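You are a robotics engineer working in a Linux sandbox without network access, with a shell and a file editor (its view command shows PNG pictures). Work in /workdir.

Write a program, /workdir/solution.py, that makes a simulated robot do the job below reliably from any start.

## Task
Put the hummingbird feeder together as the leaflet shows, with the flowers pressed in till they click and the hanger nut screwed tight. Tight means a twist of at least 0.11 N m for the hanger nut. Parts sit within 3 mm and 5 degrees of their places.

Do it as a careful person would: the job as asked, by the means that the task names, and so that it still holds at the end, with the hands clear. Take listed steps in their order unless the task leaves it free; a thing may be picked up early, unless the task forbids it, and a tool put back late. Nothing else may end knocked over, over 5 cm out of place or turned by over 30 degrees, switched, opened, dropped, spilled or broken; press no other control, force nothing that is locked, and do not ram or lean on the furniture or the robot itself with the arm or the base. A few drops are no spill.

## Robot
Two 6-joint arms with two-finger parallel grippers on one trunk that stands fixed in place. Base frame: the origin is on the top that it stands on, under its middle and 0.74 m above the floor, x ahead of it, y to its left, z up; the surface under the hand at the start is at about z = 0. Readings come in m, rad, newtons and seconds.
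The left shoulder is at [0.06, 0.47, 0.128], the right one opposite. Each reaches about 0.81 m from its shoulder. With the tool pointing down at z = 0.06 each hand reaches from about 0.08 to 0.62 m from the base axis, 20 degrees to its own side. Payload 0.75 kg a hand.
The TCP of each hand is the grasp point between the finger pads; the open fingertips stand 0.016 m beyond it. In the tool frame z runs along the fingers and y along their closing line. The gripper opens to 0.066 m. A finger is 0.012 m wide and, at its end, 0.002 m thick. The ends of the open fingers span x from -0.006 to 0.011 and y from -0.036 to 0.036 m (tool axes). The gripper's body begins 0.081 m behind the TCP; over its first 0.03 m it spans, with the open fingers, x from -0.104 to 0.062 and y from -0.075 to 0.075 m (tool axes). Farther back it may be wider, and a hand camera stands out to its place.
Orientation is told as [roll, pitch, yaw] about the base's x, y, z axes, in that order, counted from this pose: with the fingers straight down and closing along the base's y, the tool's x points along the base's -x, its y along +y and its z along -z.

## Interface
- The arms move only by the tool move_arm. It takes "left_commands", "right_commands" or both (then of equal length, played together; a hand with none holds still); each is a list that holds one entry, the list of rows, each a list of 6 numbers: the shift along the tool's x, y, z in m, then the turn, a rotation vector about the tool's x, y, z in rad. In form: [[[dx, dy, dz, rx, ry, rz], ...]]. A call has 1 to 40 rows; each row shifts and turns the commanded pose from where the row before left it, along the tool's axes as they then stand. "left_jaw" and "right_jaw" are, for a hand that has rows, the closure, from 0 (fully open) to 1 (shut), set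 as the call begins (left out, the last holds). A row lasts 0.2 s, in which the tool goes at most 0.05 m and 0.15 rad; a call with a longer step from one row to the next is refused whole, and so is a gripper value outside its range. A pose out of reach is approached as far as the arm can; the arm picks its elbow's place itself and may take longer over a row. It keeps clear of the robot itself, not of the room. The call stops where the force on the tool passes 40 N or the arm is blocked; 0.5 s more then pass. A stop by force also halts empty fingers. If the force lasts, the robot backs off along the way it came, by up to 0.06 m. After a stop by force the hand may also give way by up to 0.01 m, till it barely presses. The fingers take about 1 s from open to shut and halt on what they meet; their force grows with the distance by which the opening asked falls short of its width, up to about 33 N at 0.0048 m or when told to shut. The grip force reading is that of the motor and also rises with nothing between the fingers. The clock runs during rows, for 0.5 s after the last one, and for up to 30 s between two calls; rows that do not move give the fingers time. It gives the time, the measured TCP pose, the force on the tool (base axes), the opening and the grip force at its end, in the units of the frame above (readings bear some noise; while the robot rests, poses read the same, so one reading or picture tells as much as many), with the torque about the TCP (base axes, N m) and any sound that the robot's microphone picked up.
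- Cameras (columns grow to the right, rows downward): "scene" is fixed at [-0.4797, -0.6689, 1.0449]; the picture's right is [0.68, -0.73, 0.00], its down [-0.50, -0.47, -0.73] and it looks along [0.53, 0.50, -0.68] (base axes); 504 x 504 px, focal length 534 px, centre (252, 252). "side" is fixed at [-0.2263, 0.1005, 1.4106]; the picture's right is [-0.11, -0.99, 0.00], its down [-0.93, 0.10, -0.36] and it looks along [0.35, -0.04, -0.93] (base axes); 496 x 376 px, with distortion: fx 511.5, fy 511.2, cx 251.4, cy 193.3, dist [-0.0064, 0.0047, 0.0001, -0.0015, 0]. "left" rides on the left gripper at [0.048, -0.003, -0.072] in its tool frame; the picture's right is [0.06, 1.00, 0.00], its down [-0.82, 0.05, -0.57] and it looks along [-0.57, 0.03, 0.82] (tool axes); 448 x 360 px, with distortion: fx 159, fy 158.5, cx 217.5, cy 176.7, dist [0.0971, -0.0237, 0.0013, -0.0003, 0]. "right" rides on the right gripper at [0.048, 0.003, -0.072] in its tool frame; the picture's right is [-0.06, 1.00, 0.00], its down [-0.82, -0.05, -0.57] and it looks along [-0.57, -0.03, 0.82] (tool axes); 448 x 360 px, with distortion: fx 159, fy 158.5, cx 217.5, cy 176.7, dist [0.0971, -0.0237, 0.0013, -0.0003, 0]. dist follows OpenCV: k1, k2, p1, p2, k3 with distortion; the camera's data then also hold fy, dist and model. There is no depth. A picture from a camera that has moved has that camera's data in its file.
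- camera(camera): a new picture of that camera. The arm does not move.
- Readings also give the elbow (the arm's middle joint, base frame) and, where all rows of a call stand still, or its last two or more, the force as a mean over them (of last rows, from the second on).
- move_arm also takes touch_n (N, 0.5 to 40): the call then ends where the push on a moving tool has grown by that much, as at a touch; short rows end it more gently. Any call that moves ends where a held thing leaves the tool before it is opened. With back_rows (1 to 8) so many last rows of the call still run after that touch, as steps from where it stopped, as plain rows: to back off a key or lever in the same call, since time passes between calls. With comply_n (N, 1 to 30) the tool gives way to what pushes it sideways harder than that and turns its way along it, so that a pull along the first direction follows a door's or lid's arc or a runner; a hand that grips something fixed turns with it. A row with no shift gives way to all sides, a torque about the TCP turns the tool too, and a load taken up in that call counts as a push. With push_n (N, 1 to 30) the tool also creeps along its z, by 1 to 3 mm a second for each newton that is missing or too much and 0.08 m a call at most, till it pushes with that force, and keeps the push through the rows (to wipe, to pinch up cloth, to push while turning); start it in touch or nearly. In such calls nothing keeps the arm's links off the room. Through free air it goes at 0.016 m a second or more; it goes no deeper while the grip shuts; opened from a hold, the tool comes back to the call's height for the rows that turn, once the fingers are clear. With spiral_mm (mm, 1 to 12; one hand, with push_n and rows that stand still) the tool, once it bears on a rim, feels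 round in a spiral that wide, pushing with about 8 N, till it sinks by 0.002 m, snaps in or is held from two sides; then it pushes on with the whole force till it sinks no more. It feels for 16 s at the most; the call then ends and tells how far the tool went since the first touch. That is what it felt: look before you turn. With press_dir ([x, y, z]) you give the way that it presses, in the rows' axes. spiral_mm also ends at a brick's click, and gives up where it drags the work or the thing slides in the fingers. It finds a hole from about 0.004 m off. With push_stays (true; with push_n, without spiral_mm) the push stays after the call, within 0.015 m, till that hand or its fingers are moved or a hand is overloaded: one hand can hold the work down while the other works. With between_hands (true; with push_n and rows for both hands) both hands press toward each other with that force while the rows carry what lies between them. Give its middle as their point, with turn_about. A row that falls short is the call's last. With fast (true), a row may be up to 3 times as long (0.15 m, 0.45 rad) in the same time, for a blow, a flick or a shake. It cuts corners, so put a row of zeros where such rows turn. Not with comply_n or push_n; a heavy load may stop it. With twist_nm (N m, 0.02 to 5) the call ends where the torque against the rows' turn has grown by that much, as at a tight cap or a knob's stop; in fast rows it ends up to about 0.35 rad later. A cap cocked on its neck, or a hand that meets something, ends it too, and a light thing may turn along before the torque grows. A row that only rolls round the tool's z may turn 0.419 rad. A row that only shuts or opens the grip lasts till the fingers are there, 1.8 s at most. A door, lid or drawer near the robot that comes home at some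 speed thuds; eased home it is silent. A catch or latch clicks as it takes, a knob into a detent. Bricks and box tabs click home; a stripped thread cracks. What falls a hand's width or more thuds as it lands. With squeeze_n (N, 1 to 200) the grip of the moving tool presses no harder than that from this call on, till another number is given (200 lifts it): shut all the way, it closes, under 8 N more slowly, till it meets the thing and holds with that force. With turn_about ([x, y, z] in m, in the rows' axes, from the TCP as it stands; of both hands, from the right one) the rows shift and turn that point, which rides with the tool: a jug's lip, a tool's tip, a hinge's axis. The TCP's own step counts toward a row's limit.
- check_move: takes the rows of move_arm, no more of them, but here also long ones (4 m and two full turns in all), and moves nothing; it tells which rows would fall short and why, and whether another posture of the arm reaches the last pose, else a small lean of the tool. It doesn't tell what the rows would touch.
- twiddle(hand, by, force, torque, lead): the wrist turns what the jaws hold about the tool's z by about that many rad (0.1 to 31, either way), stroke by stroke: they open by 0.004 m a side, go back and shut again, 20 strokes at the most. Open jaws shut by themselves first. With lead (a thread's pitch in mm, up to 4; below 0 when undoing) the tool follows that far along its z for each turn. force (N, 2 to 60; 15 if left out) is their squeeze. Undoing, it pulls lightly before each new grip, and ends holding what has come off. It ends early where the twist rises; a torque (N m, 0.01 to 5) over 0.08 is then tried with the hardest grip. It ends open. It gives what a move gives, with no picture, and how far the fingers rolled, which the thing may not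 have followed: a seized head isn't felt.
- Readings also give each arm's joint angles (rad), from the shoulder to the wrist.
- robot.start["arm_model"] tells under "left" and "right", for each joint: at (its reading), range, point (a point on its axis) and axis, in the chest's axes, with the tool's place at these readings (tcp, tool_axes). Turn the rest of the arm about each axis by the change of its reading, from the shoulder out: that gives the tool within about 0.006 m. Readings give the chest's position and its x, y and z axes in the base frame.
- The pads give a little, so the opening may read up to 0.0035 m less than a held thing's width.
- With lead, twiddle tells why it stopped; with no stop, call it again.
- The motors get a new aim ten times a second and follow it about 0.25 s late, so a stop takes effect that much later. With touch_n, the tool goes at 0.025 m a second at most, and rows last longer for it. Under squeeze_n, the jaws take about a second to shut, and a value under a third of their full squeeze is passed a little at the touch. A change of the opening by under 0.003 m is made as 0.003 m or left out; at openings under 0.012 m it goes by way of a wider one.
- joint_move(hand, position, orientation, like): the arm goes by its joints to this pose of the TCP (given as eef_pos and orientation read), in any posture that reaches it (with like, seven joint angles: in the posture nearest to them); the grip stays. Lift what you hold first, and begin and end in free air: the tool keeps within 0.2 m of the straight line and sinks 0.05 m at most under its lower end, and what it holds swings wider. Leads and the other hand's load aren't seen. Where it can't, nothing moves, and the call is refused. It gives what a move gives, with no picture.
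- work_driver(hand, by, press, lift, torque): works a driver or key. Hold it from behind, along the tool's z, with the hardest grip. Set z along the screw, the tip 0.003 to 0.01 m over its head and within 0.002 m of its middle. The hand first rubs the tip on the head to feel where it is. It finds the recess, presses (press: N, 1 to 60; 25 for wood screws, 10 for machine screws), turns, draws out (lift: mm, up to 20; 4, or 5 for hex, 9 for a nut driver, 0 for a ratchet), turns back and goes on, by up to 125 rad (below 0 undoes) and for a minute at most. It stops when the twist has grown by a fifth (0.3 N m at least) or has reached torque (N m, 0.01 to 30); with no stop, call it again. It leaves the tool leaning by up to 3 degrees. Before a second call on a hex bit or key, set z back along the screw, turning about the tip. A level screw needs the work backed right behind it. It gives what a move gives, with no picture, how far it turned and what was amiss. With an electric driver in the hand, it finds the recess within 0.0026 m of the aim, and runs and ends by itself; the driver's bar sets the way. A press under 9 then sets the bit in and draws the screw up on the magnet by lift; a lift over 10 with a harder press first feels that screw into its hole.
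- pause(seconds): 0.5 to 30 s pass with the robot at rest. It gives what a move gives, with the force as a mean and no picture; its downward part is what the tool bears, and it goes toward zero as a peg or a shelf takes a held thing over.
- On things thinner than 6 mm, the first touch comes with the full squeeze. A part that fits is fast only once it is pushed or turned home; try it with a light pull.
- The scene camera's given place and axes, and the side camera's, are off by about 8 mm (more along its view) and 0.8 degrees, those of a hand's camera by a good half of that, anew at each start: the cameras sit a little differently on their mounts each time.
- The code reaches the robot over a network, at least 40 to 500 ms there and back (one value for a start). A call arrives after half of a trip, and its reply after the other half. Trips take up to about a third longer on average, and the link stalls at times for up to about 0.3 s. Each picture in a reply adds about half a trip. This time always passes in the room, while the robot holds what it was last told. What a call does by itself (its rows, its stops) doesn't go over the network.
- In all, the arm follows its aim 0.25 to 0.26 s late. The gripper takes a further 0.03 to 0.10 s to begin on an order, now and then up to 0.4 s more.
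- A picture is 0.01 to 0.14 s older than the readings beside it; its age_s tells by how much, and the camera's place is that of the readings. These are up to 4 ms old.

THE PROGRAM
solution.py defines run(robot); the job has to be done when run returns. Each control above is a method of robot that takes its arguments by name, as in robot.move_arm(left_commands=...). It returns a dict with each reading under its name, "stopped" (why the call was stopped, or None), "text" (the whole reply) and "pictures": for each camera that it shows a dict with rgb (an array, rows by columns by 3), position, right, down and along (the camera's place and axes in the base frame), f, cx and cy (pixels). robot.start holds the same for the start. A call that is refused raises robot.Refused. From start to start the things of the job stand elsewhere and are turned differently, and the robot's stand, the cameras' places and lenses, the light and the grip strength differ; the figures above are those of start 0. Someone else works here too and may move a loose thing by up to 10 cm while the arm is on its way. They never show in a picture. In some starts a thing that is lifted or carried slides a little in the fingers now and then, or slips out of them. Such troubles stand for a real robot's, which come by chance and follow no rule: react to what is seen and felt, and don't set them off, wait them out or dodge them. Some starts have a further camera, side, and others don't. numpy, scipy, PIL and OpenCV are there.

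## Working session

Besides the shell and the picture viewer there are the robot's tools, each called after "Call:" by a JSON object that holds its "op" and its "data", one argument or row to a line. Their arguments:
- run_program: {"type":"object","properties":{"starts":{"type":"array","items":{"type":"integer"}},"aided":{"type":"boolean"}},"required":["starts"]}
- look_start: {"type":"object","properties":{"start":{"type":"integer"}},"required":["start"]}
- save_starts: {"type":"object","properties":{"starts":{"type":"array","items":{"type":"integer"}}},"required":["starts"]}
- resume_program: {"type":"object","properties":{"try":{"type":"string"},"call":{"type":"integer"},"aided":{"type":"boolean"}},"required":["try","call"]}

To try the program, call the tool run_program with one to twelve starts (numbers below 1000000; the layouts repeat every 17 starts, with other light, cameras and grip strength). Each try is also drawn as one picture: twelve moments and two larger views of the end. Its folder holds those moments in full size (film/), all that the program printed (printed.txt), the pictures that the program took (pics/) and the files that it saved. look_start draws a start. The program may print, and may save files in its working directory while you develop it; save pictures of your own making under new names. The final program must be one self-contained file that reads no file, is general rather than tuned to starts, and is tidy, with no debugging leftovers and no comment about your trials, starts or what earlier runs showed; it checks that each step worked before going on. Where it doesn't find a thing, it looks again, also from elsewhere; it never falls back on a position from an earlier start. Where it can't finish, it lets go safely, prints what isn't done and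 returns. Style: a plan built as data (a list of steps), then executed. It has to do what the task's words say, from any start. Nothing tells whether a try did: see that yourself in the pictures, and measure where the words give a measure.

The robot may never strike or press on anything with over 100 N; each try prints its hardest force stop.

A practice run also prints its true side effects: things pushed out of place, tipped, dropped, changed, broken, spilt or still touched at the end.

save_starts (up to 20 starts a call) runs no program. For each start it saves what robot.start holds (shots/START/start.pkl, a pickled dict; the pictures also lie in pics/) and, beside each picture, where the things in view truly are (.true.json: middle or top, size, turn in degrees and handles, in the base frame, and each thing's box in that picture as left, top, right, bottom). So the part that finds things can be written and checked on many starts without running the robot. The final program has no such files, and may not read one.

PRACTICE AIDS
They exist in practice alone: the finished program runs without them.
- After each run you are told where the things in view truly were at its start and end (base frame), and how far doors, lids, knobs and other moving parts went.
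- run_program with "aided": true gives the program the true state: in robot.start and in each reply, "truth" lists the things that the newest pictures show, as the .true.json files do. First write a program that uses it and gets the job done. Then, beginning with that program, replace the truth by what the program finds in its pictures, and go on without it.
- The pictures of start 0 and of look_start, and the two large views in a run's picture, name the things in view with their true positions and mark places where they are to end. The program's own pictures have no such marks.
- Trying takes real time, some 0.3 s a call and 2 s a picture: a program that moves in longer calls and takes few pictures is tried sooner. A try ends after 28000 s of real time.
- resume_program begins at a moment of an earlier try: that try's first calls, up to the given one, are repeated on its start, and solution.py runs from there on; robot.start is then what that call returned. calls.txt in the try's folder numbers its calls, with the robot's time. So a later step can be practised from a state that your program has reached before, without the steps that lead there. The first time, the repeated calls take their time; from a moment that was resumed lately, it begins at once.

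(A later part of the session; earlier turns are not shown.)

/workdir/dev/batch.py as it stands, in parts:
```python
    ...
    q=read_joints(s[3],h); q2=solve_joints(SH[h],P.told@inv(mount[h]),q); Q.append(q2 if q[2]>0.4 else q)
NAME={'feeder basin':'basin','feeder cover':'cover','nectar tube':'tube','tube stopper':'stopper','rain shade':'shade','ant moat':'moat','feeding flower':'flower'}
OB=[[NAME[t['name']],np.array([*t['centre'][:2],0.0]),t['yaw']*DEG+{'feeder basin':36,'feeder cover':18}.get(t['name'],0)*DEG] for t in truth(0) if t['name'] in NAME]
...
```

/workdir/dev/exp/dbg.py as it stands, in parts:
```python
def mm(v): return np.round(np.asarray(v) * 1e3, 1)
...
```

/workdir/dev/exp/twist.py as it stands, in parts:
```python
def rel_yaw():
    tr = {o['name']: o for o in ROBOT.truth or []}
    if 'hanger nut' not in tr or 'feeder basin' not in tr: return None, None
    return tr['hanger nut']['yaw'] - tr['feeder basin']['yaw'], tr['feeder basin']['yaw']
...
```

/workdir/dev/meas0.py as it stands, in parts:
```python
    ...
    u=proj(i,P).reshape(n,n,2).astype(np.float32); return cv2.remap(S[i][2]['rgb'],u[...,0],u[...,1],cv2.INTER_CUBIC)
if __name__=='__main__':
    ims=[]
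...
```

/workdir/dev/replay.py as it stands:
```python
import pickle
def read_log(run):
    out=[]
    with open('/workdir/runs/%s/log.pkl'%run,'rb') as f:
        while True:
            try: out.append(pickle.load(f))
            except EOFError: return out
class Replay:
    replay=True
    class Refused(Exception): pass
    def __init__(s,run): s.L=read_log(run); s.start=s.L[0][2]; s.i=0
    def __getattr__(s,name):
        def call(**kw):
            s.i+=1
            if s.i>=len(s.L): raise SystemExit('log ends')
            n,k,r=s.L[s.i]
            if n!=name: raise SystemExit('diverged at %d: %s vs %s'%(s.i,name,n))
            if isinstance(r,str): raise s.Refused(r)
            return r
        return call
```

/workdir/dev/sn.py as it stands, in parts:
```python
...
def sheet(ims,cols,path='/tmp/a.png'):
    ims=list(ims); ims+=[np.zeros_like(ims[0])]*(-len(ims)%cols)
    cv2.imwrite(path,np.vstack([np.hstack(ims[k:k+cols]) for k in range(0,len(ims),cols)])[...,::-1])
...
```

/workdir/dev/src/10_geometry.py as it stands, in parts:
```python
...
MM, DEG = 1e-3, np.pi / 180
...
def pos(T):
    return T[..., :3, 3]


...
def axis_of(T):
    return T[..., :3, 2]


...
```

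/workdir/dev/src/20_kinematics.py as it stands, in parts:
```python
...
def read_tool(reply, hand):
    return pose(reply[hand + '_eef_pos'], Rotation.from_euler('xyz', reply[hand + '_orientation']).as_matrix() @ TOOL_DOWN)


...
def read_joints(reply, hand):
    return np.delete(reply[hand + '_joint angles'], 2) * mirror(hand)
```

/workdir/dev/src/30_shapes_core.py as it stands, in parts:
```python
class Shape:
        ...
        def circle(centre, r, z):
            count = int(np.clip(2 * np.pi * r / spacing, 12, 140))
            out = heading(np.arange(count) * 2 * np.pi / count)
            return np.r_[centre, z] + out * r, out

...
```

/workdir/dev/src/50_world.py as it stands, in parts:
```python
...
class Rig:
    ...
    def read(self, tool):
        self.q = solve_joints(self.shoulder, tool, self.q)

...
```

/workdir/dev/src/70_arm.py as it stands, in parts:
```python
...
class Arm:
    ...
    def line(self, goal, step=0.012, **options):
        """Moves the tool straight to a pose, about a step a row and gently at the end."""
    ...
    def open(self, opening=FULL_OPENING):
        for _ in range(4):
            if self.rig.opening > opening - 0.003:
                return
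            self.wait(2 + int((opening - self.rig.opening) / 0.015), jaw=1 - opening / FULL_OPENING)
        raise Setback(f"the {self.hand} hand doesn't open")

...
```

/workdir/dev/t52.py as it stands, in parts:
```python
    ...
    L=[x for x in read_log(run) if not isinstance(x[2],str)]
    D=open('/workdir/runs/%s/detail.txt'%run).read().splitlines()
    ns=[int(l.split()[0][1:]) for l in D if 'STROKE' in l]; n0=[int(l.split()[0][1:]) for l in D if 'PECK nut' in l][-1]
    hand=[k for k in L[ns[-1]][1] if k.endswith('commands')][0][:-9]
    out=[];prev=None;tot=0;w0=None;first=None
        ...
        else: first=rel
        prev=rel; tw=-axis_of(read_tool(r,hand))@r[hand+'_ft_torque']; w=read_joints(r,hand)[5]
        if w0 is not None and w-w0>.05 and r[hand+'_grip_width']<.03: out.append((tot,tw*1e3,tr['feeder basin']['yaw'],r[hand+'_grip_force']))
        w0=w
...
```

```bash
cd /workdir/runs; for s in 49 50 51 52 53 54 55 56 57 58 59 60; do echo "== $s"; grep -E "STROKE" 032_start$s/detail.txt | head -7 | cut -c1-330; done
```

```text
== 49
#648 STROKE 96 96 23 90 nut@basin p[  0.1   0.4 187.6] tilt 0.1 az 91 spin -6.0 sup 0.85/1.00 TRUE [342, 130, 206] foot 0.187 tilt 0 [-27.0]
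#659 STROKE 70 74 102 104 nut@basin p[  0.1   0.5 187. ] tilt 0.1 az 106 spin -6.0 sup 0.90/1.00 TRUE [342, 130, 205] foot 0.186 tilt 0 [-27.0]
#670 STROKE 58 69 100 79 nut@basin p[  0.1   0.6 186.2] tilt 0.2 az 106 spin -6.0 sup 0.92/1.00 TRUE [342, 130, 204] foot 0.185 tilt 0 [-27.0]
#681 STROKE 83 86 78 91 nut@basin p[  0.    0.6 185.5] tilt 0.2 az 110 spin -6.0 sup 0.92/1.00 TRUE [343, 130, 203] foot 0.184 tilt 0 [-27.0]
#692 STROKE 74 65 69 52 nut@basin p[  0.    0.5 184.6] tilt 0.2 az 112 spin -6.0 sup 0.89/1.00 TRUE [343, 130, 202] foot 0.184 tilt 0 [-27.0]
#713 STROKE 80 107 111 101 91 70 115 70 96 104 88 40 nut@basin p[ -0.    0.5 183.8] tilt 0.3 az 117 spin -6.0 sup 0.85/1.00 TRUE [343, 130, 201] foot 0.183 tilt 0 [-27.0]
#740 STROKE 105 69 51 99 98 49 55 104 71 117 114 97 71 87 64 83 86 119 89 94 nut@basin p[ -0.1   0.4 183. ] tilt 0.3 az 115 spin -6.0 sup 0.92/1.00 TRUE [343, 130, 201] foot 0.182 tilt 0 [-27.0]
== 50
#656 STROKE 49 97 52 49 nut@basin p[ -0.1   0.1 187.4] tilt 0.1 az 117 spin -18.0 sup 0.94/1.00 TRUE [411, 145, 206] foot 0.187 tilt 0 [-167.0]
#671 STROKE 107 36 56 55 nut@basin p[ -0.1   0.2 186.7] tilt 0.1 az 119 spin -18.0 sup 0.94/1.00 TRUE [411, 144, 205] foot 0.186 tilt 0 [-167.0]
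#685 STROKE 59 74 42 80 nut@basin p[ -0.1   0.3 186. ] tilt 0.2 az 118 spin -18.0 sup 0.93/1.00 TRUE [411, 143, 204] foot 0.185 tilt 0 [-167.0]
#700 STROKE 91 124 64 93 90 nut@basin p[  0.    0.3 185.1] tilt 0.2 az 119 spin -18.0 sup 0.90/1.00 TRUE [412, 142, 203] foot 0.184 tilt 0 [-168.0]
#716 STROKE 77 66 65 55 49 80 69 81 nut@basin p[  0.1   0.4 184.3] tilt 0.3 az 120 spin -18.0 sup 0.91/1.00 TRUE [412, 142, 202] foot 0.183 tilt 0 [-168.0]
#744 STROKE 96 79 68 90 31 89 59 60 83 86 88 78 68 66 77 79 57 77 28 89 nut@basin p[  0.1   0.4 183.4] tilt 0.3 az 118 spin -18.0 sup 0.93/1.00 TRUE [411, 143, 201] foot 0.183 tilt 0 [-168.0]
#771 STROKE 89 85 67 66 49 68 70 30 45 58 89 89 68 49 29 90 89 109 101 112 nut@basin p[  0.1   0.4 182.6] tilt 0.3 az 118 spin -18.0 sup 0.95/1.00 TRUE [411, 143, 201] foot 0.182 tilt 0 [-169.0]
== 51
#605 STROKE 103 36 89 86 nut@basin p[  0.1  -0.3 187.4] tilt 0.1 az -16 spin -18.0 sup 0.62/1.00 TRUE [323, 72, 206] foot 0.187 tilt 0 [54.0]
#620 STROKE 69 65 52 72 nut@basin p[  0.2  -0.3 186.9] tilt 0.0 az 15 spin -18.0 sup 0.93/1.00 TRUE [324, 72, 205] foot 0.186 tilt 0 [54.0]
#633 STROKE 65 62 86 63 nut@basin p[  0.1  -0.3 186.1] tilt 0.0 az 62 spin -18.0 sup 0.90/1.00 TRUE [324, 71, 204] foot 0.185 tilt 0 [53.0]
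#647 STROKE 64 93 77 53 nut@basin p[  0.1  -0.2 185.3] tilt 0.1 az 83 spin -18.0 sup 0.88/1.00 TRUE [323, 72, 203] foot 0.185 tilt 0 [53.0]
#662 STROKE 26 84 85 59 nut@basin p[  0.1  -0.2 184.5] tilt 0.1 az 97 spin -18.0 sup 0.87/1.00 TRUE [324, 72, 202] foot 0.183 tilt 0 [53.0]
#689 STROKE 37 84 101 62 35 70 61 87 50 95 19 64 43 45 103 57 nut@basin p[  0.1  -0.1 183.7] tilt 0.1 az 94 spin -18.0 sup 0.89/1.00 TRUE [323, 73, 201] foot 0.183 tilt 0 [53.0]
#719 STROKE 39 104 107 66 99 60 114 34 94 81 104 46 55 44 82 72 111 74 86 54 nut@basin p[  0.1  -0.1 182.8] tilt 0.2 az 94 spin -18.0 sup 0.95/1.00 TRUE [324, 71, 200] foot 0.182 tilt 0 [53.0]
== 52
#589 STROKE 60 118 53 108 nut@basin p[ -0.2  -0.3 187.4] tilt 0.1 az 169 spin 18.0 sup 0.83/1.00 TRUE [354, -141, 206] foot 0.187 tilt 0 [-91.0]
#600 STROKE 53 123 70 125 nut@basin p[ -0.2  -0.4 186.7] tilt 0.2 az 173 spin 18.0 sup 0.88/1.00 TRUE [354, -141, 205] foot 0.186 tilt 0 [-91.0]
#611 STROKE 87 59 58 107 nut@basin p[ -0.2  -0.4 186. ] tilt 0.3 az 179 spin 18.0 sup 0.84/1.00 TRUE [354, -142, 204] foot 0.185 tilt 0 [-91.0]
#624 STROKE 64 69 21 95 nut@basin p[ -0.3  -0.5 185.3] tilt 0.3 az 180 spin 18.0 sup 0.80/1.00 TRUE [354, -142, 203] foot 0.184 tilt 0 [-91.0]
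#635 STROKE 92 60 54 38 nut@basin p[ -0.3  -0.5 184.4] tilt 0.4 az -178 spin 18.0 sup 0.90/1.00 TRUE [353, -143, 202] foot 0.184 tilt 0 [-91.0]
#662 STROKE 106 87 58 45 71 81 69 96 83 62 58 126 92 63 74 101 84 82 73 53 nut@basin p[ -0.3  -0.6 183.6] tilt 0.4 az -176 spin 18.0 sup 0.89/1.00 TRUE [354, -143, 201] foot 0.183 tilt 0 [-91.0]
#692 STROKE 72 110 46 45 105 56 76 37 123 74 88 100 120 105 92 92 67 75 106 139 nut@basin p[ -0.4  -0.6 182.8] tilt 0.4 az -174 spin 18.0 sup 0.87/1.00 TRUE [353, -143, 200] foot 0.182 tilt 0 [-91.0]
== 53
#656 STROKE 85 91 42 61 nut@basin p[ -0.1  -0.1 187.2] tilt 0.0 az 119 spin 6.0 sup 0.93/1.00 TRUE [287, 54, 206] foot 0.187 tilt 0 [-14.0]
#667 STROKE 55 20 49 56 nut@basin p[ -0.2  -0.1 186.5] tilt 0.1 az 122 spin 6.0 sup 0.94/1.00 TRUE [287, 54, 205] foot 0.186 tilt 0 [-14.0]
#678 STROKE 58 70 80 85 nut@basin p[ -0.2  -0.1 185.7] tilt 0.1 az 118 spin 6.0 sup 0.96/1.00 TRUE [287, 54, 204] foot 0.185 tilt 0 [-14.0]
#689 STROKE 107 66 28 69 nut@basin p[ -0.2  -0.  184.9] tilt 0.1 az 113 spin 6.0 sup 0.95/1.00 TRUE [287, 54, 203] foot 0.184 tilt 0 [-14.0]
#712 STROKE 51 92 69 72 65 86 136 127 93 64 53 65 107 nut@basin p[ -0.2  -0.  184. ] tilt 0.2 az 119 spin 6.0 sup 0.89/1.00 TRUE [287, 54, 202] foot 0.184 tilt 0 [-14.0]
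#739 STROKE 77 111 62 98 76 77 101 84 32 64 70 101 121 101 78 92 71 104 81 102 nut@basin p[ -0.2   0.  183.2] tilt 0.2 az 115 spin 6.0 sup 0.92/1.00 TRUE [287, 55, 201] foot 0.183 tilt 0 [-14.0]
#771 STROKE 70 57 47 100 136 69 59 77 61 108 91 60 79 146 77 103 88 99 108 93 118 nut@basin p[ -0.2  -0.  182.4] tilt 0.2 az 118 spin 6.0 sup 0.95/1.00 TRUE [286, 54, 201] foot 0.182 tilt 0 [-15.0]
== 54
#598 STROKE 88 96 63 85 nut@basin p[  0.1  -0.  187.3] tilt 0.0 az -146 spin 6.0 sup 0.89/1.00 TRUE [394, -136, 206] foot 0.187 tilt 0 [-148.0]
#611 STROKE 108 112 101 74 nut@basin p[  0.1  -0.  186.6] tilt 0.1 az -153 spin 6.0 sup 0.92/1.00 TRUE [394, -137, 205] foot 0.186 tilt 0 [-148.0]
#625 STROKE 91 88 97 43 nut@basin p[  0.1   0.  185.9] tilt 0.1 az -146 spin 6.0 sup 0.89/1.00 TRUE [394, -137, 204] foot 0.185 tilt 0 [-148.0]
#640 STROKE 83 92 49 75 nut@basin p[  0.1   0.  185.1] tilt 0.2 az -146 spin 6.0 sup 0.88/1.00 TRUE [394, -136, 203] foot 0.184 tilt 0 [-148.0]
#656 STROKE 93 85 108 58 98 110 99 94 nut@basin p[  0.1   0.1 184.2] tilt 0.2 az -143 spin 6.0 sup 0.88/1.00 TRUE [394, -136, 202] foot 0.183 tilt 0 [-148.0]
#685 STROKE 147 77 79 114 78 55 94 63 74 74 89 56 60 102 75 76 90 88 117 56 nut@basin p[  0.1   0.1 183.4] tilt 0.2 az -140 spin 6.0 sup 0.88/1.00 TRUE [394, -136, 201] foot 0.183 tilt 0 [-149.0]
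#712 STROKE 88 94 107 58 120 57 105 65 102 92 84 81 141 89 113 76 69 79 117 118 nut@basin p[  0.1   0.1 182.6] tilt 0.3 az -143 spin 6.0 sup 0.90/1.00 TRUE [394, -137, 200] foot 0.182 tilt 0 [-149.0]
== 55
#595 STROKE 90 92 109 69 nut@basin p[  0.2  -0.3 187.4] tilt 0.1 az 100 spin 6.0 sup 0.77/1.00 TRUE [317, 64, 206] foot 0.187 tilt 0 [88.0]
#608 STROKE 77 40 75 82 nut@basin p[  0.2  -0.3 186.6] tilt 0.2 az 102 spin 6.0 sup 0.85/1.00 TRUE [317, 64, 205] foot 0.186 tilt 0 [88.0]
#621 STROKE 68 48 77 58 nut@basin p[  0.2  -0.3 185.7] tilt 0.2 az 105 spin 6.0 sup 0.84/1.00 TRUE [317, 64, 204] foot 0.185 tilt 0 [86.0]
#636 STROKE 78 63 110 110 nut@basin p[  0.1  -0.3 184.8] tilt 0.3 az 106 spin 6.0 sup 0.84/1.00 TRUE [316, 64, 203] foot 0.184 tilt 0 [84.0]
#656 STROKE 68 47 80 58 81 101 58 92 38 68 87 73 nut@basin p[  0.1  -0.3 183.9] tilt 0.3 az 103 spin 6.0 sup 0.78/1.00 TRUE [316, 64, 202] foot 0.183 tilt 0 [84.0]
#686 STROKE 81 102 99 53 50 68 87 39 49 90 69 75 68 78 46 83 78 57 81 68 nut@basin p[  0.1  -0.3 183. ] tilt 0.4 az 106 spin 6.0 sup 0.80/1.00 TRUE [316, 64, 201] foot 0.183 tilt 0 [84.0]
#715 STROKE 38 110 74 72 73 72 102 61 101 54 61 110 68 81 66 94 49 87 72 59 nut@basin p[  0.1  -0.3 182.1] tilt 0.4 az 106 spin 6.0 sup 0.79/1.00 TRUE [316, 64, 200] foot 0.182 tilt 0 [84.0]
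== 56
#625 STROKE 87 77 47 79 nut@basin p[  0.   -0.2 187.5] tilt 0.1 az 109 spin -18.0 sup 0.95/1.00 TRUE [331, 68, 206] foot 0.187 tilt 0 [79.0]
#637 STROKE 90 81 51 67 nut@basin p[  0.1  -0.1 186.8] tilt 0.1 az 103 spin -18.0 sup 0.96/1.00 TRUE [330, 69, 205] foot 0.186 tilt 0 [79.0]
#651 STROKE 52 99 90 70 nut@basin p[  0.1  -0.1 186. ] tilt 0.1 az 107 spin -18.0 sup 0.96/1.00 TRUE [330, 69, 204] foot 0.185 tilt 0 [79.0]
#665 STROKE 56 100 49 69 nut@basin p[  0.2  -0.1 185.2] tilt 0.2 az 105 spin -18.0 sup 0.92/1.00 TRUE [329, 69, 203] foot 0.184 tilt 0 [79.0]
#680 STROKE 127 86 108 126 nut@basin p[  0.2  -0.2 184.4] tilt 0.2 az 106 spin -18.0 sup 0.93/1.00 TRUE [329, 72, 204] foot 0.185 tilt 2 [73.0]
#711 STROKE 87 99 90 110 62 95 62 64 67 70 70 75 77 66 87 87 85 48 89 67 nut@basin p[  0.2  -0.1 183.5] tilt 0.2 az 95 spin -18.0 sup 0.87/0.97 TRUE [331, 67, 201] foot 0.183 tilt 0 [72.0]
#740 STROKE 122 102 58 83 40 61 78 82 68 92 72 41 121 71 81 69 79 98 109 112 nut@basin p[  0.2  -0.1 182.6] tilt 0.2 az 99 spin -18.0 sup 0.96/1.00 TRUE [331, 67, 201] foot 0.182 tilt 0 [71.0]
== 57
#582 STROKE 61 30 80 71 nut@basin p[ -0.2  -0.1 187.4] tilt 0.1 az -137 spin 6.0 sup 0.84/1.00 TRUE [251, -30, 206] foot 0.187 tilt 0 [-87.0]
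#594 STROKE 19 81 81 71 nut@basin p[ -0.3  -0.2 186.7] tilt 0.2 az -133 spin 6.0 sup 0.86/1.00 TRUE [251, -30, 205] foot 0.186 tilt 0 [-87.0]
#606 STROKE 60 49 37 45 nut@basin p[ -0.3  -0.2 186. ] tilt 0.2 az -141 spin 6.0 sup 0.91/1.00 TRUE [251, -30, 204] foot 0.185 tilt 0 [-87.0]
#617 STROKE 69 57 96 37 nut@basin p[ -0.3  -0.2 185.2] tilt 0.2 az -141 spin 6.0 sup 0.88/1.00 TRUE [252, -30, 203] foot 0.184 tilt 0 [-87.0]
#628 STROKE 58 57 88 58 nut@basin p[ -0.3  -0.2 184.5] tilt 0.2 az -146 spin 6.0 sup 0.91/1.00 TRUE [252, -30, 202] foot 0.183 tilt 0 [-87.0]
#655 STROKE 59 69 99 68 98 98 79 79 108 98 38 69 119 69 80 70 69 87 108 88 nut@basin p[ -0.2  -0.2 183.6] tilt 0.2 az -146 spin 6.0 sup 0.89/1.00 TRUE [252, -30, 201] foot 0.183 tilt 0 [-87.0]
#682 STROKE 81 79 49 109 98 57 87 68 27 69 40 68 40 79 90 69 118 109 131 131 nut@basin p[ -0.2  -0.2 182.7] tilt 0.3 az -144 spin 6.0 sup 0.92/1.00 TRUE [252, -31, 201] foot 0.182 tilt 0 [-87.0]
== 58
#621 STROKE 87 51 47 111 nut@basin p[  0.1  -0.  187.2] tilt 0.0 az 119 spin -30.0 sup 0.96/1.00 TRUE [369, 94, 206] foot 0.187 tilt 0 [-168.0]
#636 STROKE 70 97 67 82 nut@basin p[  0.1  -0.1 186.4] tilt 0.1 az 109 spin -30.0 sup 0.96/1.00 TRUE [369, 96, 205] foot 0.186 tilt 0 [-168.0]
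#649 STROKE 59 49 80 65 nut@basin p[  0.2  -0.  185.6] tilt 0.1 az 109 spin -30.0 sup 0.94/1.00 TRUE [370, 95, 204] foot 0.185 tilt 0 [-169.0]
#662 STROKE 57 94 64 77 nut@basin p[  0.2   0.  184.8] tilt 0.2 az 112 spin -30.0 sup 0.95/1.00 TRUE [369, 93, 203] foot 0.184 tilt 0 [-169.0]
#681 STROKE 58 57 49 48 82 93 54 96 81 79 86 81 nut@basin p[  0.3   0.  184. ] tilt 0.2 az 113 spin -30.0 sup 0.89/1.00 TRUE [369, 93, 202] foot 0.183 tilt 0 [-169.0]
#711 STROKE 68 53 49 42 60 112 79 52 76 44 56 62 96 71 72 97 63 88 42 63 nut@basin p[  0.3   0.  183.1] tilt 0.3 az 115 spin -30.0 sup 0.94/1.00 TRUE [369, 94, 201] foot 0.183 tilt 0 [-169.0]
#738 STROKE 85 77 48 73 80 65 61 78 84 100 84 77 94 67 43 34 18 72 56 97 nut@basin p[  0.4   0.  182.3] tilt 0.3 az 116 spin -30.0 sup 0.95/1.00 TRUE [369, 94, 201] foot 0.182 tilt 0 [-169.0]
== 59
#615 STROKE 33 77 99 78 nut@basin p[  0.2  -0.2 187.5] tilt 0.1 az 148 spin -18.0 sup 0.88/1.00 TRUE [358, 82, 206] foot 0.187 tilt 0 [86.0]
#630 STROKE 41 72 70 76 nut@basin p[  0.2  -0.1 186.6] tilt 0.1 az 134 spin -18.0 sup 0.89/1.00 TRUE [361, 83, 205] foot 0.186 tilt 0 [83.0]
#644 STROKE 99 69 103 52 nut@basin p[  0.2  -0.1 185.8] tilt 0.2 az 133 spin -18.0 sup 0.86/1.00 TRUE [361, 83, 204] foot 0.185 tilt 0 [83.0]
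#656 STROKE 74 58 72 110 nut@basin p[  0.1  -0.1 184.9] tilt 0.2 az 126 spin -18.0 sup 0.88/1.00 TRUE [361, 83, 203] foot 0.184 tilt 0 [83.0]
#679 STROKE 96 81 70 93 35 86 52 103 88 61 89 50 nut@basin p[  0.1  -0.1 184. ] tilt 0.2 az 122 spin -18.0 sup 0.91/1.00 TRUE [361, 83, 202] foot 0.183 tilt 0 [83.0]
#707 STROKE 72 97 67 27 75 57 29 67 92 52 83 74 73 38 93 68 101 66 80 25 nut@basin p[  0.1  -0.1 183.2] tilt 0.3 az 123 spin -18.0 sup 0.89/1.00 TRUE [361, 82, 201] foot 0.183 tilt 0 [83.0]
#736 STROKE 74 63 103 55 85 55 77 69 58 55 51 67 66 83 88 95 45 70 57 86 nut@basin p[  0.1  -0.1 182.3] tilt 0.3 az 125 spin -18.0 sup 0.83/1.00 TRUE [361, 82, 200] foot 0.182 tilt 0 [83.0]
== 60
#614 STROKE 49 82 53 68 nut@basin p[  0.2  -0.1 187.2] tilt 0.1 az 76 spin 18.0 sup 0.82/1.00 TRUE [376, 136, 206] foot 0.187 tilt 0 [-19.0]
#629 STROKE 116 64 102 82 nut@basin p[  0.1  -0.1 186.5] tilt 0.2 az 102 spin 18.0 sup 0.90/1.00 TRUE [376, 136, 205] foot 0.186 tilt 0 [-19.0]
#641 STROKE 41 51 91 59 nut@basin p[  0.2  -0.1 185.7] tilt 0.2 az 104 spin 18.0 sup 0.94/1.00 TRUE [377, 136, 204] foot 0.185 tilt 0 [-20.0]
#655 STROKE 45 31 68 67 nut@basin p[  0.2  -0.1 185. ] tilt 0.3 az 105 spin 18.0 sup 0.90/0.90 TRUE [376, 136, 203] foot 0.184 tilt 0 [-20.0]
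#672 STROKE 79 67 46 73 64 73 82 44 nut@basin p[  0.2  -0.2 184.1] tilt 0.3 az 110 spin 18.0 sup 0.84/1.00 TRUE [377, 136, 202] foot 0.184 tilt 0 [-21.0]
#702 STROKE 48 70 53 15 36 63 54 43 94 61 92 60 59 40 85 36 57 70 114 69 nut@basin p[  0.2  -0.2 183.2] tilt 0.4 az 114 spin 18.0 sup 0.86/0.89 TRUE [377, 136, 201] foot 0.183 tilt 0 [-21.0]
#731 STROKE 76 106 64 57 79 51 69 85 76 72 82 45 73 75 58 47 34 100 79 99 nut@basin p[  0.2  -0.3 182.4] tilt 0.4 az 115 spin 18.0 sup 0.87/0.89 TRUE [376, 136, 200] foot 0.182 tilt 0 [-22.0]
```

```bash
cd /workdir/dev; cat > t53.py <<'EOF'
from sn import *
import sys
def series(run):
    L=[x for x in read_log(run) if not isinstance(x[2],str)]
    D=open('/workdir/runs/%s/detail.txt'%run).read().splitlines()
    ns=[int(l.split()[0][1:]) for l in D if 'STROKE' in l]; n0=[int(l.split()[0][1:]) for l in D if 'PECK nut' in l][-1]
    hand=[k for k in L[ns[0]][1] if k.endswith('commands')][0][:-9]
    out=[];prev=None;tot=0;w0=None
    for n in range(n0,len(L)):
        name,kw,r=L[n]
        if name=='camera' or hand+'_grip_width' not in r: continue
        tr={o['name']:o for o in r.get('truth') or []}
        if 'hanger nut' not in tr or 'feeder basin' not in tr: continue
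        rel=tr['hanger nut']['yaw']-tr['feeder basin']['yaw']
        if prev is not None: tot+=-((rel-prev+180)%360-180)
        prev=rel; T=read_tool(r,hand); tw=-axis_of(T)@r[hand+'_ft_torque']; w=read_joints(r,hand)[5]
        out.append(dict(n=n,tot=tot,tw=tw,w=w,dw=0 if w0 is None else w-w0,width=r[hand+'_grip_width'],gf=r[hand+'_grip_force'],F=np.array(r[hand+'_force']),M=np.array(r[hand+'_ft_torque']),z=T[2,3],p=pos(T),basin=tr['feeder basin'],nut=tr['hanger nut'],moat=tr.get('ant moat'),tr=tr,rel=rel))
        w0=w
    return out
if __name__=='__main__':
    ims=[]
    for run in sys.argv[1:]:
        S=series(run); im=np.full((200,620,3),255,np.uint8)
        X=lambda t:int((t-2000)*1.0); Y=lambda v:int(150-v*260)
        for v in (-.1,0,.1,.2,.3,.4,.5): cv2.line(im,(0,Y(v)),(619,Y(v)),(200,200,200) if v else (0,0,0))
        for t in range(2000,2700,100): cv2.line(im,(X(t),0),(X(t),199),(200,200,200)); cv2.putText(im,str(t),(X(t),197),0,.35,(0,0,0))
        back=False
        for a,b in zip(S,S[1:]):
            if b['width']<.03 and abs(b['dw'])>.02:
                back|=b['dw']<0
                c=(0,160,0) if b['dw']<0 else (255,0,0) if back else (0,0,255)
                if a['width']<.03 and abs(a['dw'])>.02: cv2.line(im,(X(a['tot']),Y(a['tw'])),(X(b['tot']),Y(b['tw'])),c)
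                cv2.circle(im,(X(b['tot']),Y(b['tw'])),1,c,-1)
        cv2.putText(im,run+' max %d'%max(s['tot'] for s in S),(2,12),0,.45,(0,0,0)); ims.append(im)
    sheet(ims,2)
EOF
python3 t53.py 032_start{49,50,51,52,53,54,55,56,57,58,59,60}
```

```text
(no output)
```

View /tmp/a.png

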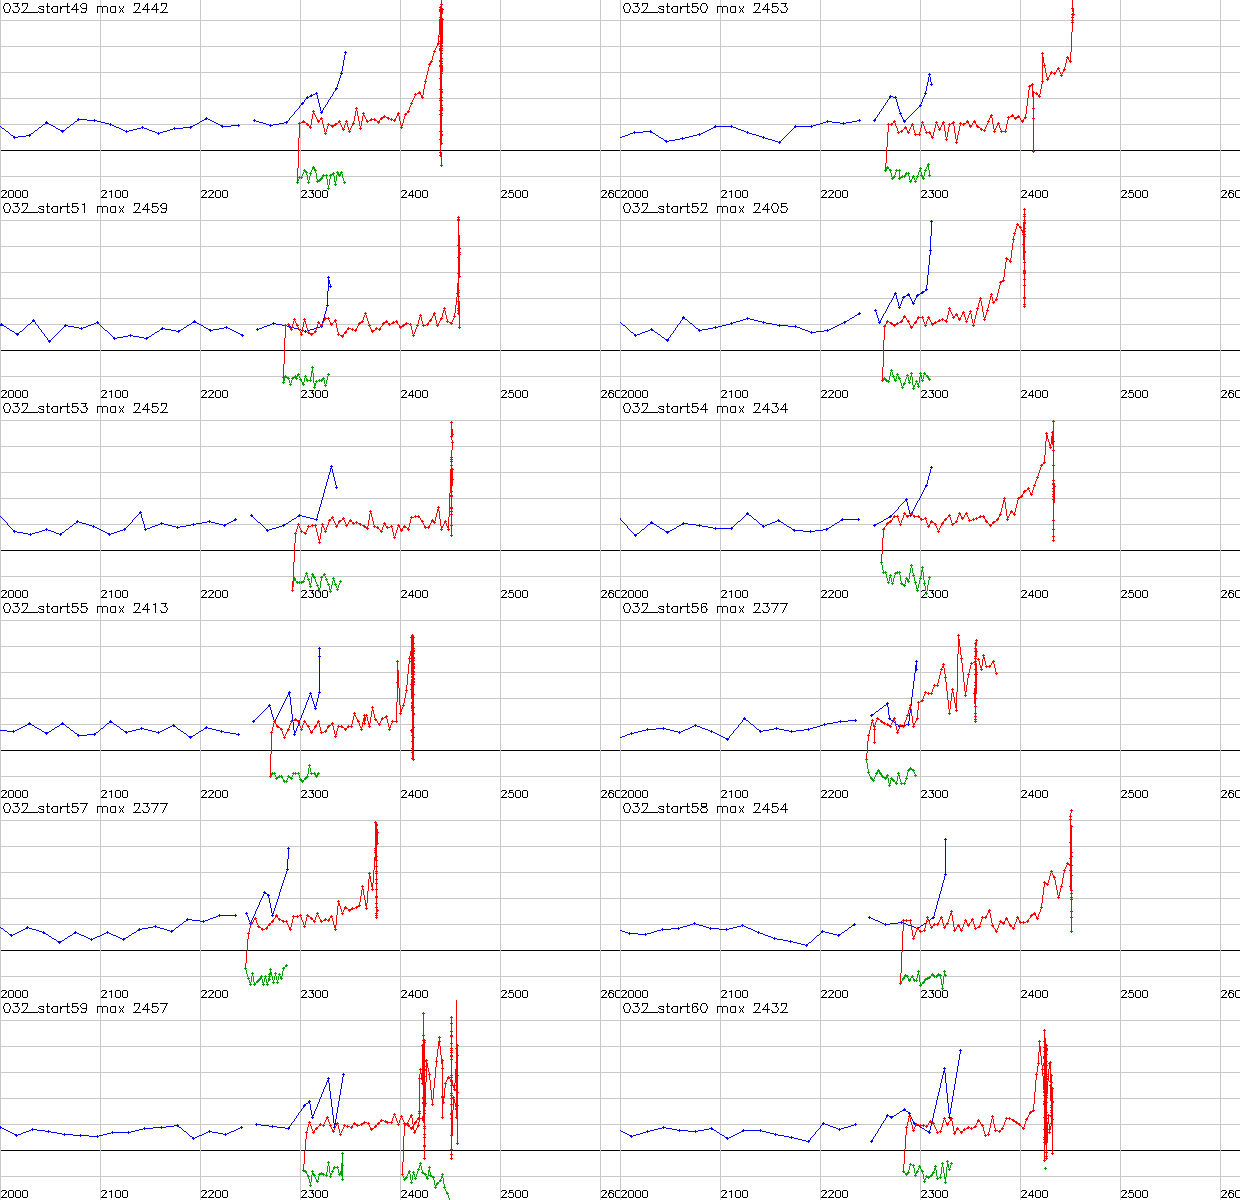

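```bash
cd /workdir/dev; cat > t54.py <<'EOF'
from t53 import *
names=['feeder basin','feeder cover','nectar tube','tube stopper','rain shade','ant moat']
run=sys.argv[1]; a,b=int(sys.argv[2]),int(sys.argv[3])
S=series(run); y0=None
for s in S:
    if not a<=s['n']<=b: continue
    y=np.array([s['tr'][k]['yaw'] if k in s['tr'] else np.nan for k in names])
    if y0 is None: y0=y
    print(s['n'],'w%4d nut%5d tw%4d wid%.1f'%(s['w']/DEG,s['tot'],s['tw']*1e3,s['width']*1e3),'F',s['F'],'M',s['M'][:2],'p',mm(s['p']),'yaws',((y-y0+180)%360-180),'feet',[int(round(1e3*s['tr'][k]['foot_top_z'][0])) for k in names+['hanger nut'] if k in s['tr']],[s['tr'][k]['tilt'] for k in names+['hanger nut'] if k in s['tr']])
EOF
python3 t54.py 032_start52 690 825 | awk 'NR<26 || NR%3==0'
```

```text
690 w 143 nut 2224 tw 106 wid26.9 F [-1.  -1.   3.3] M [ 0.22 -0.07] p [ 357.8 -149.1  201.5] yaws [0. 0. 0. 0. 0. 0.] feet [0, 19, 31, 109, 119, 160, 182] [0, 0, 0, 0, 0, 0, 0]
691 w 159 nut 2239 tw 139 wid26.9 F [1.3 1.4 6. ] M [0.12 0.15] p [ 358.  -149.3  201.3] yaws [ 0.  0. -1.  0. -1.  0.] feet [0, 19, 31, 109, 119, 160, 182] [0, 0, 0, 0, 0, 0, 0]
692 w 159 nut 2239 tw-107 wid26.9 F [3.2 2.9 3. ] M [-0.06  0.21] p [ 358.  -149.5  201.3] yaws [ 0.  0. -1. -1. -1.  0.] feet [0, 19, 31, 109, 119, 160, 182] [0, 0, 0, 0, 0, 0, 0]
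693 w 159 nut 2239 tw -47 wid39.8 F [2.2 3.8 1.9] M [-0.03  0.04] p [ 357.9 -149.5  201.2] yaws [ 0.  0. -1. -1. -1.  0.] feet [0, 19, 31, 109, 119, 160, 182] [0, 0, 0, 0, 0, 0, 0]
694 w-160 nut 2239 tw -86 wid39.8 F [1.7 3.1 0.9] M [-0.02  0.05] p [ 357.3 -149.9  201.7] yaws [ 0.  0. -1. -1. -1.  0.] feet [0, 19, 31, 109, 119, 160, 182] [0, 0, 0, 0, 0, 0, 0]
695 w-160 nut 2239 tw -56 wid39.8 F [2.3 1.8 1.6] M [0.   0.05] p [ 357.5 -149.7  201.6] yaws [ 0.  0. -1. -1. -1.  0.] feet [0, 19, 31, 109, 119, 160, 182] [0, 0, 0, 0, 0, 0, 0]
697 w-160 nut 2239 tw -89 wid39.8 F [3.1 3.5 1.6] M [-0.09  0.02] p [ 358.4 -149.   201.2] yaws [ 0.  0. -1. -1. -1.  0.] feet [0, 19, 31, 109, 119, 160, 182] [0, 0, 0, 0, 0, 0, 0]
698 w-160 nut 2239 tw -43 wid26.2 F [0.9 1.6 0.7] M [ 0.06 -0.08] p [ 358.5 -149.3  201.2] yaws [ 0.  0. -1. -1. -1.  0.] feet [0, 19, 31, 109, 119, 160, 182] [0, 0, 0, 0, 0, 0, 0]
699 w-160 nut 2239 tw  11 wid26.2 F [3.2 3.9 9.5] M [-0.02  0.04] p [ 358.4 -149.4  201.1] yaws [ 0.  0. -1. -1. -1.  0.] feet [0, 19, 31, 109, 119, 160, 182] [0, 0, 0, 0, 0, 0, 0]
700 w-145 nut 2255 tw 151 wid26.2 F [-0.2 -1.2  4.7] M [ 0.32 -0.03] p [ 358.3 -149.7  201.2] yaws [ 0.  0. -1. -1. -1.  0.] feet [0, 19, 31, 109, 119, 160, 182] [0, 0, 0, 0, 0, 0, 0]
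701 w-140 nut 2259 tw 106 wid26.2 F [0.8 0.8 8.2] M [0.19 0.09] p [ 358.3 -149.8  201.2] yaws [ 0.  0. -1. -1. -1.  0.] feet [0, 19, 31, 109, 119, 160, 182] [0, 0, 0, 0, 0, 0, 0]
702 w-125 nut 2275 tw 215 wid26.2 F [-0.4 -1.4  5.7] M [ 0.22 -0.11] p [ 358.3 -150.   201.2] yaws [ 0.  0. -1. -1. -1.  0.] feet [0, 19, 31, 109, 119, 160, 182] [0, 0, 0, 0, 0, 0, 0]
703 w-120 nut 2279 tw 163 wid26.2 F [0.6 0.1 8.5] M [ 0.15 -0.14] p [ 358.3 -150.   201.1] yaws [-1.  0. -1. -1. -1.  0.] feet [0, 19, 31, 109, 119, 160, 182] [0, 0, 0, 0, 0, 0, 0]
704 w-115 nut 2283 tw 202 wid26.2 F [ 0.7 -0.6  6.1] M [ 0.2  -0.17] p [ 358.3 -150.1  201.1] yaws [-1.  0. -1. -1. -1.  0.] feet [0, 19, 31, 109, 119, 160, 182] [0, 0, 0, 0, 0, 0, 0]
705 w-111 nut 2288 tw 212 wid26.2 F [0.8 1.1 7.9] M [ 0.18 -0.15] p [ 358.2 -150.1  201.1] yaws [-1. -1. -1. -1. -1.  0.] feet [0, 19, 31, 109, 119, 160, 182] [0, 0, 0, 0, 0, 0, 0]
706 w-106 nut 2293 tw 179 wid26.2 F [1.  0.9 7.4] M [ 0.14 -0.21] p [ 358.2 -150.1  201.1] yaws [-1. -1. -1. -1. -1.  0.] feet [0, 19, 31, 109, 119, 160, 182] [0, 0, 0, 0, 0, 0, 0]
707 w-102 nut 2297 tw 209 wid26.2 F [ 1.1 -0.2  7.3] M [ 0.15 -0.2 ] p [ 358.2 -150.2  201.1] yaws [-1. -1. -1. -1. -1.  0.] feet [0, 19, 31, 109, 119, 160, 182] [0, 0, 0, 0, 0, 0, 0]
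708 w -97 nut 2302 tw 221 wid26.2 F [1.4 0.5 8.5] M [ 0.14 -0.18] p [ 358.2 -150.2  201. ] yaws [-1. -1. -1. -1. -1.  0.] feet [0, 19, 31, 109, 119, 159, 181] [0, 0, 0, 0, 0, 0, 0]
709 w -92 nut 2306 tw 231 wid26.2 F [1.3 0.7 8.5] M [ 0.17 -0.18] p [ 358.2 -150.3  201. ] yaws [-1. -1. -1. -1. -1.  0.] feet [0, 19, 31, 109, 119, 159, 181] [0, 0, 0, 0, 0, 0, 0]
710 w -88 nut 2310 tw 381 wid26.2 F [-1.3 -2.2  5.3] M [0.13 0.01] p [ 358.2 -150.4  201.1] yaws [-1. -1. -1. -1. -1.  0.] feet [0, 19, 31, 109, 119, 160, 182] [0, 0, 0, 0, 0, 0, 0]
711 w -84 nut 2311 tw 495 wid26.2 F [-1.3 -2.3  5.8] M [ 0.07 -0.07] p [ 358.1 -150.4  200.9] yaws [-1. -1. -2. -2. -2. -1.] feet [0, 19, 31, 109, 119, 160, 182] [0, 0, 0, 0, 0, 0, 0]
712 w -84 nut 2311 tw-145 wid26.2 F [-1.9 -1.2 -0.4] M [ 0.05 -0.1 ] p [ 357.5 -150.8  201. ] yaws [-1. -1. -2. -2. -2. -1.] feet [0, 19, 31, 109, 119, 160, 182] [0, 0, 0, 0, 0, 0, 0]
713 w -84 nut 2311 tw-103 wid26.2 F [3.4 4.5 4.8] M [-0.04  0.12] p [ 357.5 -150.9  200.9] yaws [-1. -1. -2. -1. -2. -1.] feet [0, 19, 31, 109, 119, 160, 182] [0, 0, 0, 0, 0, 0, 0]
714 w -84 nut 2311 tw -19 wid39.4 F [ 0.1 -0.2  1. ] M [0.02 0.  ] p [ 357.5 -150.9  201. ] yaws [-1. -1. -2. -1. -2. -1.] feet [0, 19, 31, 109, 119, 160, 182] [0, 0, 0, 0, 0, 0, 0]
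715 w -58 nut 2311 tw  36 wid39.4 F [-0.5 -0.9 -1.2] M [ 0.01 -0.06] p [ 357.7 -151.7  201.2] yaws [-1. -1. -2. -1. -2. -1.] feet [0, 19, 31, 109, 119, 160, 182] [0, 0, 0, 0, 0, 0, 0]
718 w -57 nut 2311 tw   0 wid39.4 F [-4.7 -5.2 -2.6] M [-0.07  0.03] p [ 356.5 -149.7  199.9] yaws [-1. -1. -2. -1. -2. -1.] feet [0, 19, 31, 109, 119, 160, 182] [0, 0, 0, 0, 0, 0, 0]
721 w -48 nut 2311 tw  60 wid39.4 F [4.3 4.3 0.4] M [0.   0.01] p [ 358.3 -146.8  201. ] yaws [-1. -1. -2. -1. -2. -1.] feet [0, 19, 31, 109, 119, 160, 182] [0, 0, 0, 0, 0, 0, 0]
724 w -35 nut 2311 tw  49 wid39.4 F [4.3 5.3 0.9] M [-0.05 -0.01] p [ 358.  -146.9  201.3] yaws [-1. -1. -2. -1. -2. -1.] feet [0, 19, 31, 109, 119, 160, 182] [0, 0, 0, 0, 0, 0, 0]
727 w -47 nut 2311 tw -77 wid39.4 F [2.3 3.2 1. ] M [-0.06  0.05] p [ 357.6 -147.3  201.7] yaws [-1. -1. -2. -1. -2. -1.] feet [0, 19, 31, 109, 119, 160, 182] [0, 0, 0, 0, 0, 0, 0]
730 w -57 nut 2311 tw -84 wid26.4 F [1.5 1.4 0.7] M [ 0.09 -0.1 ] p [ 357.  -146.9  201. ] yaws [-1. -1. -2. -1. -2. -1.] feet [0, 19, 31, 109, 119, 160, 182] [0, 0, 0, 0, 0, 0, 0]
733 w -61 nut 2307 tw-102 wid26.4 F [ 0.6  2.1 13.4] M [ 0.1  -0.06] p [ 356.2 -147.2  200.6] yaws [-1. -1. -2. -1. -2. -1.] feet [0, 19, 31, 109, 119, 159, 181] [0, 0, 0, 0, 0, 0, 0]
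736 w -68 nut 2300 tw -89 wid26.2 F [ 1.7  2.5 14.9] M [0.11 0.  ] p [ 355.9 -147.3  200.6] yaws [-1. -1. -2. -1. -2. -1.] feet [0, 19, 31, 109, 119, 159, 181] [0, 0, 0, 0, 0, 0, 0]
739 w -74 nut 2293 tw-147 wid26.2 F [-0.1 -0.2 15. ] M [0.1  0.03] p [ 355.6 -147.4  200.5] yaws [-1. -1. -2. -1. -2. -1.] feet [0, 19, 31, 109, 119, 159, 181] [0, 0, 0, 0, 0, 0, 0]
742 w -81 nut 2287 tw -97 wid26.2 F [ 0.1  1.  14.8] M [0.1  0.04] p [ 355.4 -147.5  200.5] yaws [-1. -1. -1. -1. -1. -1.] feet [0, 19, 31, 109, 119, 160, 182] [0, 0, 0, 0, 0, 0, 0]
745 w -88 nut 2279 tw-110 wid26.2 F [-3.  -1.3 13.1] M [ 0.1  -0.03] p [ 355.2 -147.9  200.5] yaws [-1. -1. -1. -1. -1. -1.] feet [0, 19, 31, 109, 119, 160, 182] [0, 0, 0, 0, 0, 0, 0]
748 w -95 nut 2273 tw-101 wid26.2 F [-1.   0.4 15.3] M [ 0.12 -0.04] p [ 355.1 -148.1  200.5] yaws [-1. -1. -1. -1. -1. -1.] feet [0, 19, 31, 109, 119, 160, 182] [0, 0, 0, 0, 0, 0, 0]
751 w-102 nut 2266 tw-118 wid26.2 F [-1.9 -1.  14.2] M [0.14 0.  ] p [ 355.  -148.3  200.5] yaws [-1. -1. -1. -1. -1. -1.] feet [0, 19, 31, 109, 119, 160, 182] [0, 0, 0, 0, 0, 0, 0]
754 w-104 nut 2264 tw  90 wid26.2 F [-1.6 -0.5 14.6] M [0.04 0.01] p [ 355.  -148.4  200.5] yaws [-1. -1. -1. -1. -1.  0.] feet [0, 19, 31, 109, 119, 160, 182] [0, 0, 0, 0, 0, 0, 0]
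757 w -94 nut 2274 tw  92 wid26.2 F [-3.5 -3.4 12.5] M [ 0.06 -0.13] p [ 355.4 -147.9  200.4] yaws [-1. -1. -1. -1. -1. -1.] feet [0, 19, 31, 109, 119, 160, 182] [0, 0, 0, 0, 0, 0, 0]
760 w -84 nut 2284 tw 130 wid26.2 F [ 0.4  0.9 14.5] M [0.01 0.01] p [ 355.7 -147.3  200.4] yaws [-1. -1. -1. -1. -1. -1.] feet [0, 19, 31, 109, 119, 160, 182] [0, 0, 0, 0, 0, 0, 0]
763 w -73 nut 2295 tw 106 wid26.2 F [ 0.2  0.5 13. ] M [-0.11  0.13] p [ 356.1 -147.1  200.4] yaws [-1. -1. -1. -1. -1. -1.] feet [0, 19, 31, 109, 119, 159, 181] [0, 0, 0, 0, 0, 0, 0]
766 w -63 nut 2305 tw  94 wid26.2 F [ 3.5  4.5 14.5] M [-0.13  0.09] p [ 356.5 -146.9  200.4] yaws [-1. -1. -1. -1. -1. -1.] feet [0, 19, 31, 109, 119, 159, 181] [0, 0, 0, 0, 0, 0, 0]
769 w -53 nut 2315 tw 106 wid26.4 F [ 3.4  4.1 14.9] M [-0.14  0.14] p [ 356.9 -146.9  200.1] yaws [-1. -1. -1. -1. -1. -1.] feet [0, 19, 31, 109, 119, 159, 181] [0, 0, 0, 0, 0, 0, 0]
772 w -42 nut 2326 tw 110 wid26.4 F [ 4.8  3.7 16.4] M [-0.11  0.21] p [ 357.4 -146.9  200. ] yaws [-1. -1. -2. -1. -2. -1.] feet [0, 19, 31, 109, 119, 159, 181] [0, 0, 0, 0, 0, 0, 0]
775 w -32 nut 2336 tw 135 wid26.2 F [ 0.9 -0.6 11.9] M [ 0.19 -0.07] p [ 357.9 -147.4  200. ] yaws [-1. -1. -2. -1. -2. -1.] feet [0, 19, 31, 109, 119, 159, 181] [0, 0, 0, 0, 0, 0, 0]
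778 w -22 nut 2346 tw 110 wid26.2 F [ 1.4 -0.1 12.4] M [0.09 0.01] p [ 358.3 -147.4  200.2] yaws [-1. -1. -2. -1. -2. -1.] feet [0, 19, 31, 109, 119, 159, 181] [0, 0, 0, 0, 0, 0, 0]
781 w -11 nut 2357 tw 158 wid26.2 F [ 1.9  0.7 12.1] M [ 0.1  -0.21] p [ 358.7 -147.8  200.2] yaws [-1. -1. -2. -2. -2. -1.] feet [0, 19, 31, 109, 119, 159, 181] [0, 0, 0, 0, 0, 0, 0]
784 w  -1 nut 2367 tw 151 wid26.2 F [ 3.   1.9 12.4] M [ 0.06 -0.15] p [ 359.  -148.6  200. ] yaws [-1. -1. -2. -2. -2. -1.] feet [0, 19, 31, 109, 119, 159, 181] [0, 0, 0, 0, 0, 0, 0]
787 w   8 nut 2376 tw 194 wid26.2 F [ 2.3  0.7 14.4] M [-0.01  0.09] p [ 359.3 -149.   200. ] yaws [-2. -1. -2. -2. -2. -1.] feet [0, 19, 31, 109, 119, 159, 181] [0, 0, 0, 0, 0, 0, 0]
790 w  18 nut 2386 tw 353 wid26.2 F [-0.8 -1.8 11. ] M [ 0.1 -0.1] p [ 359.4 -149.4  200.1] yaws [-2. -2. -2. -2. -2. -1.] feet [0, 19, 31, 109, 119, 159, 181] [0, 0, 0, 0, 0, 0, 0]
793 w  28 nut 2394 tw 448 wid26.6 F [-0.4 -3.2 10.9] M [ 0.2  -0.01] p [ 359.5 -149.9  199.7] yaws [-2. -2. -2. -2. -2. -2.] feet [0, 19, 31, 109, 119, 159, 181] [0, 0, 0, 0, 0, 0, 0]
796 w  39 nut 2404 tw 436 wid26.6 F [ 2.3 -1.6 12.9] M [ 0.17 -0.05] p [ 359.5 -150.6  199.4] yaws [-2. -2. -3. -3. -3. -2.] feet [0, 19, 31, 109, 119, 159, 181] [0, 0, 0, 0, 0, 0, 0]
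799 w  49 nut 2404 tw 301 wid27.0 F [ 0.7 -1.4 11.4] M [0.09 0.03] p [ 359.2 -150.8  198.2] yaws [-3. -3. -3. -3. -3. -3.] feet [0, 19, 31, 109, 119, 159, 181] [0, 0, 0, 0, 0, 0, 0]
802 w  60 nut 2404 tw 167 wid26.6 F [ 1.3 -2.  10.8] M [ 0.12 -0.05] p [ 358.7 -151.3  197.2] yaws [-3. -3. -4. -4. -4. -3.] feet [0, 19, 31, 109, 119, 159, 181] [0, 0, 0, 0, 0, 0, 0]
805 w  69 nut 2404 tw 520 wid26.4 F [ 2.2 -0.8  9.1] M [0.02 0.02] p [ 358.  -151.2  196. ] yaws [-4. -4. -5. -4. -5. -4.] feet [0, 19, 31, 109, 119, 159, 181] [0, 0, 0, 0, 0, 0, 0]
808 w  80 nut 2404 tw 445 wid26.9 F [ 1.2 -1.5 11.3] M [-0.03  0.11] p [ 357.1 -149.7  195.3] yaws [-8. -8. -8. -8. -8. -7.] feet [0, 19, 31, 109, 119, 159, 181] [0, 0, 0, 0, 0, 0, 0]
811 w  91 nut 2404 tw 295 wid26.9 F [ 0.  -1.7  7.2] M [ 0.11 -0.09] p [ 356.5 -149.8  194.5] yaws [-8. -8. -9. -9. -9. -8.] feet [0, 19, 31, 109, 119, 159, 181] [0, 0, 0, 0, 0, 0, 0]
814 w 101 nut 2404 tw 297 wid26.4 F [-0.2  0.2  7.5] M [0.06 0.1 ] p [ 355.9 -149.5  193.8] yaws [ -9.  -9. -10.  -9. -10.  -9.] feet [0, 19, 31, 109, 119, 160, 182] [0, 0, 0, 0, 0, 0, 0]
817 w 111 nut 2404 tw 538 wid26.4 F [-0.5 -2.4  5.2] M [ 0.16 -0.04] p [ 355.5 -148.   193.3] yaws [-15. -15. -15. -15. -15. -14.] feet [0, 19, 31, 109, 119, 160, 182] [0, 0, 0, 0, 0, 0, 0]
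820 w 121 nut 2404 tw 486 wid26.6 F [1.4 2.2 7.4] M [ 0.   -0.04] p [ 355.2 -147.2  193.1] yaws [-24. -24. -24. -24. -24. -23.] feet [0, 19, 31, 109, 119, 160, 182] [0, 0, 0, 0, 0, 0, 0]
823 w 131 nut 2404 tw 522 wid26.6 F [1.9 1.4 7. ] M [0.05 0.05] p [ 355.1 -147.   192.8] yaws [-33. -33. -34. -33. -34. -33.] feet [0, 19, 31, 109, 119, 160, 181] [0, 0, 0, 0, 0, 0, 0]
```

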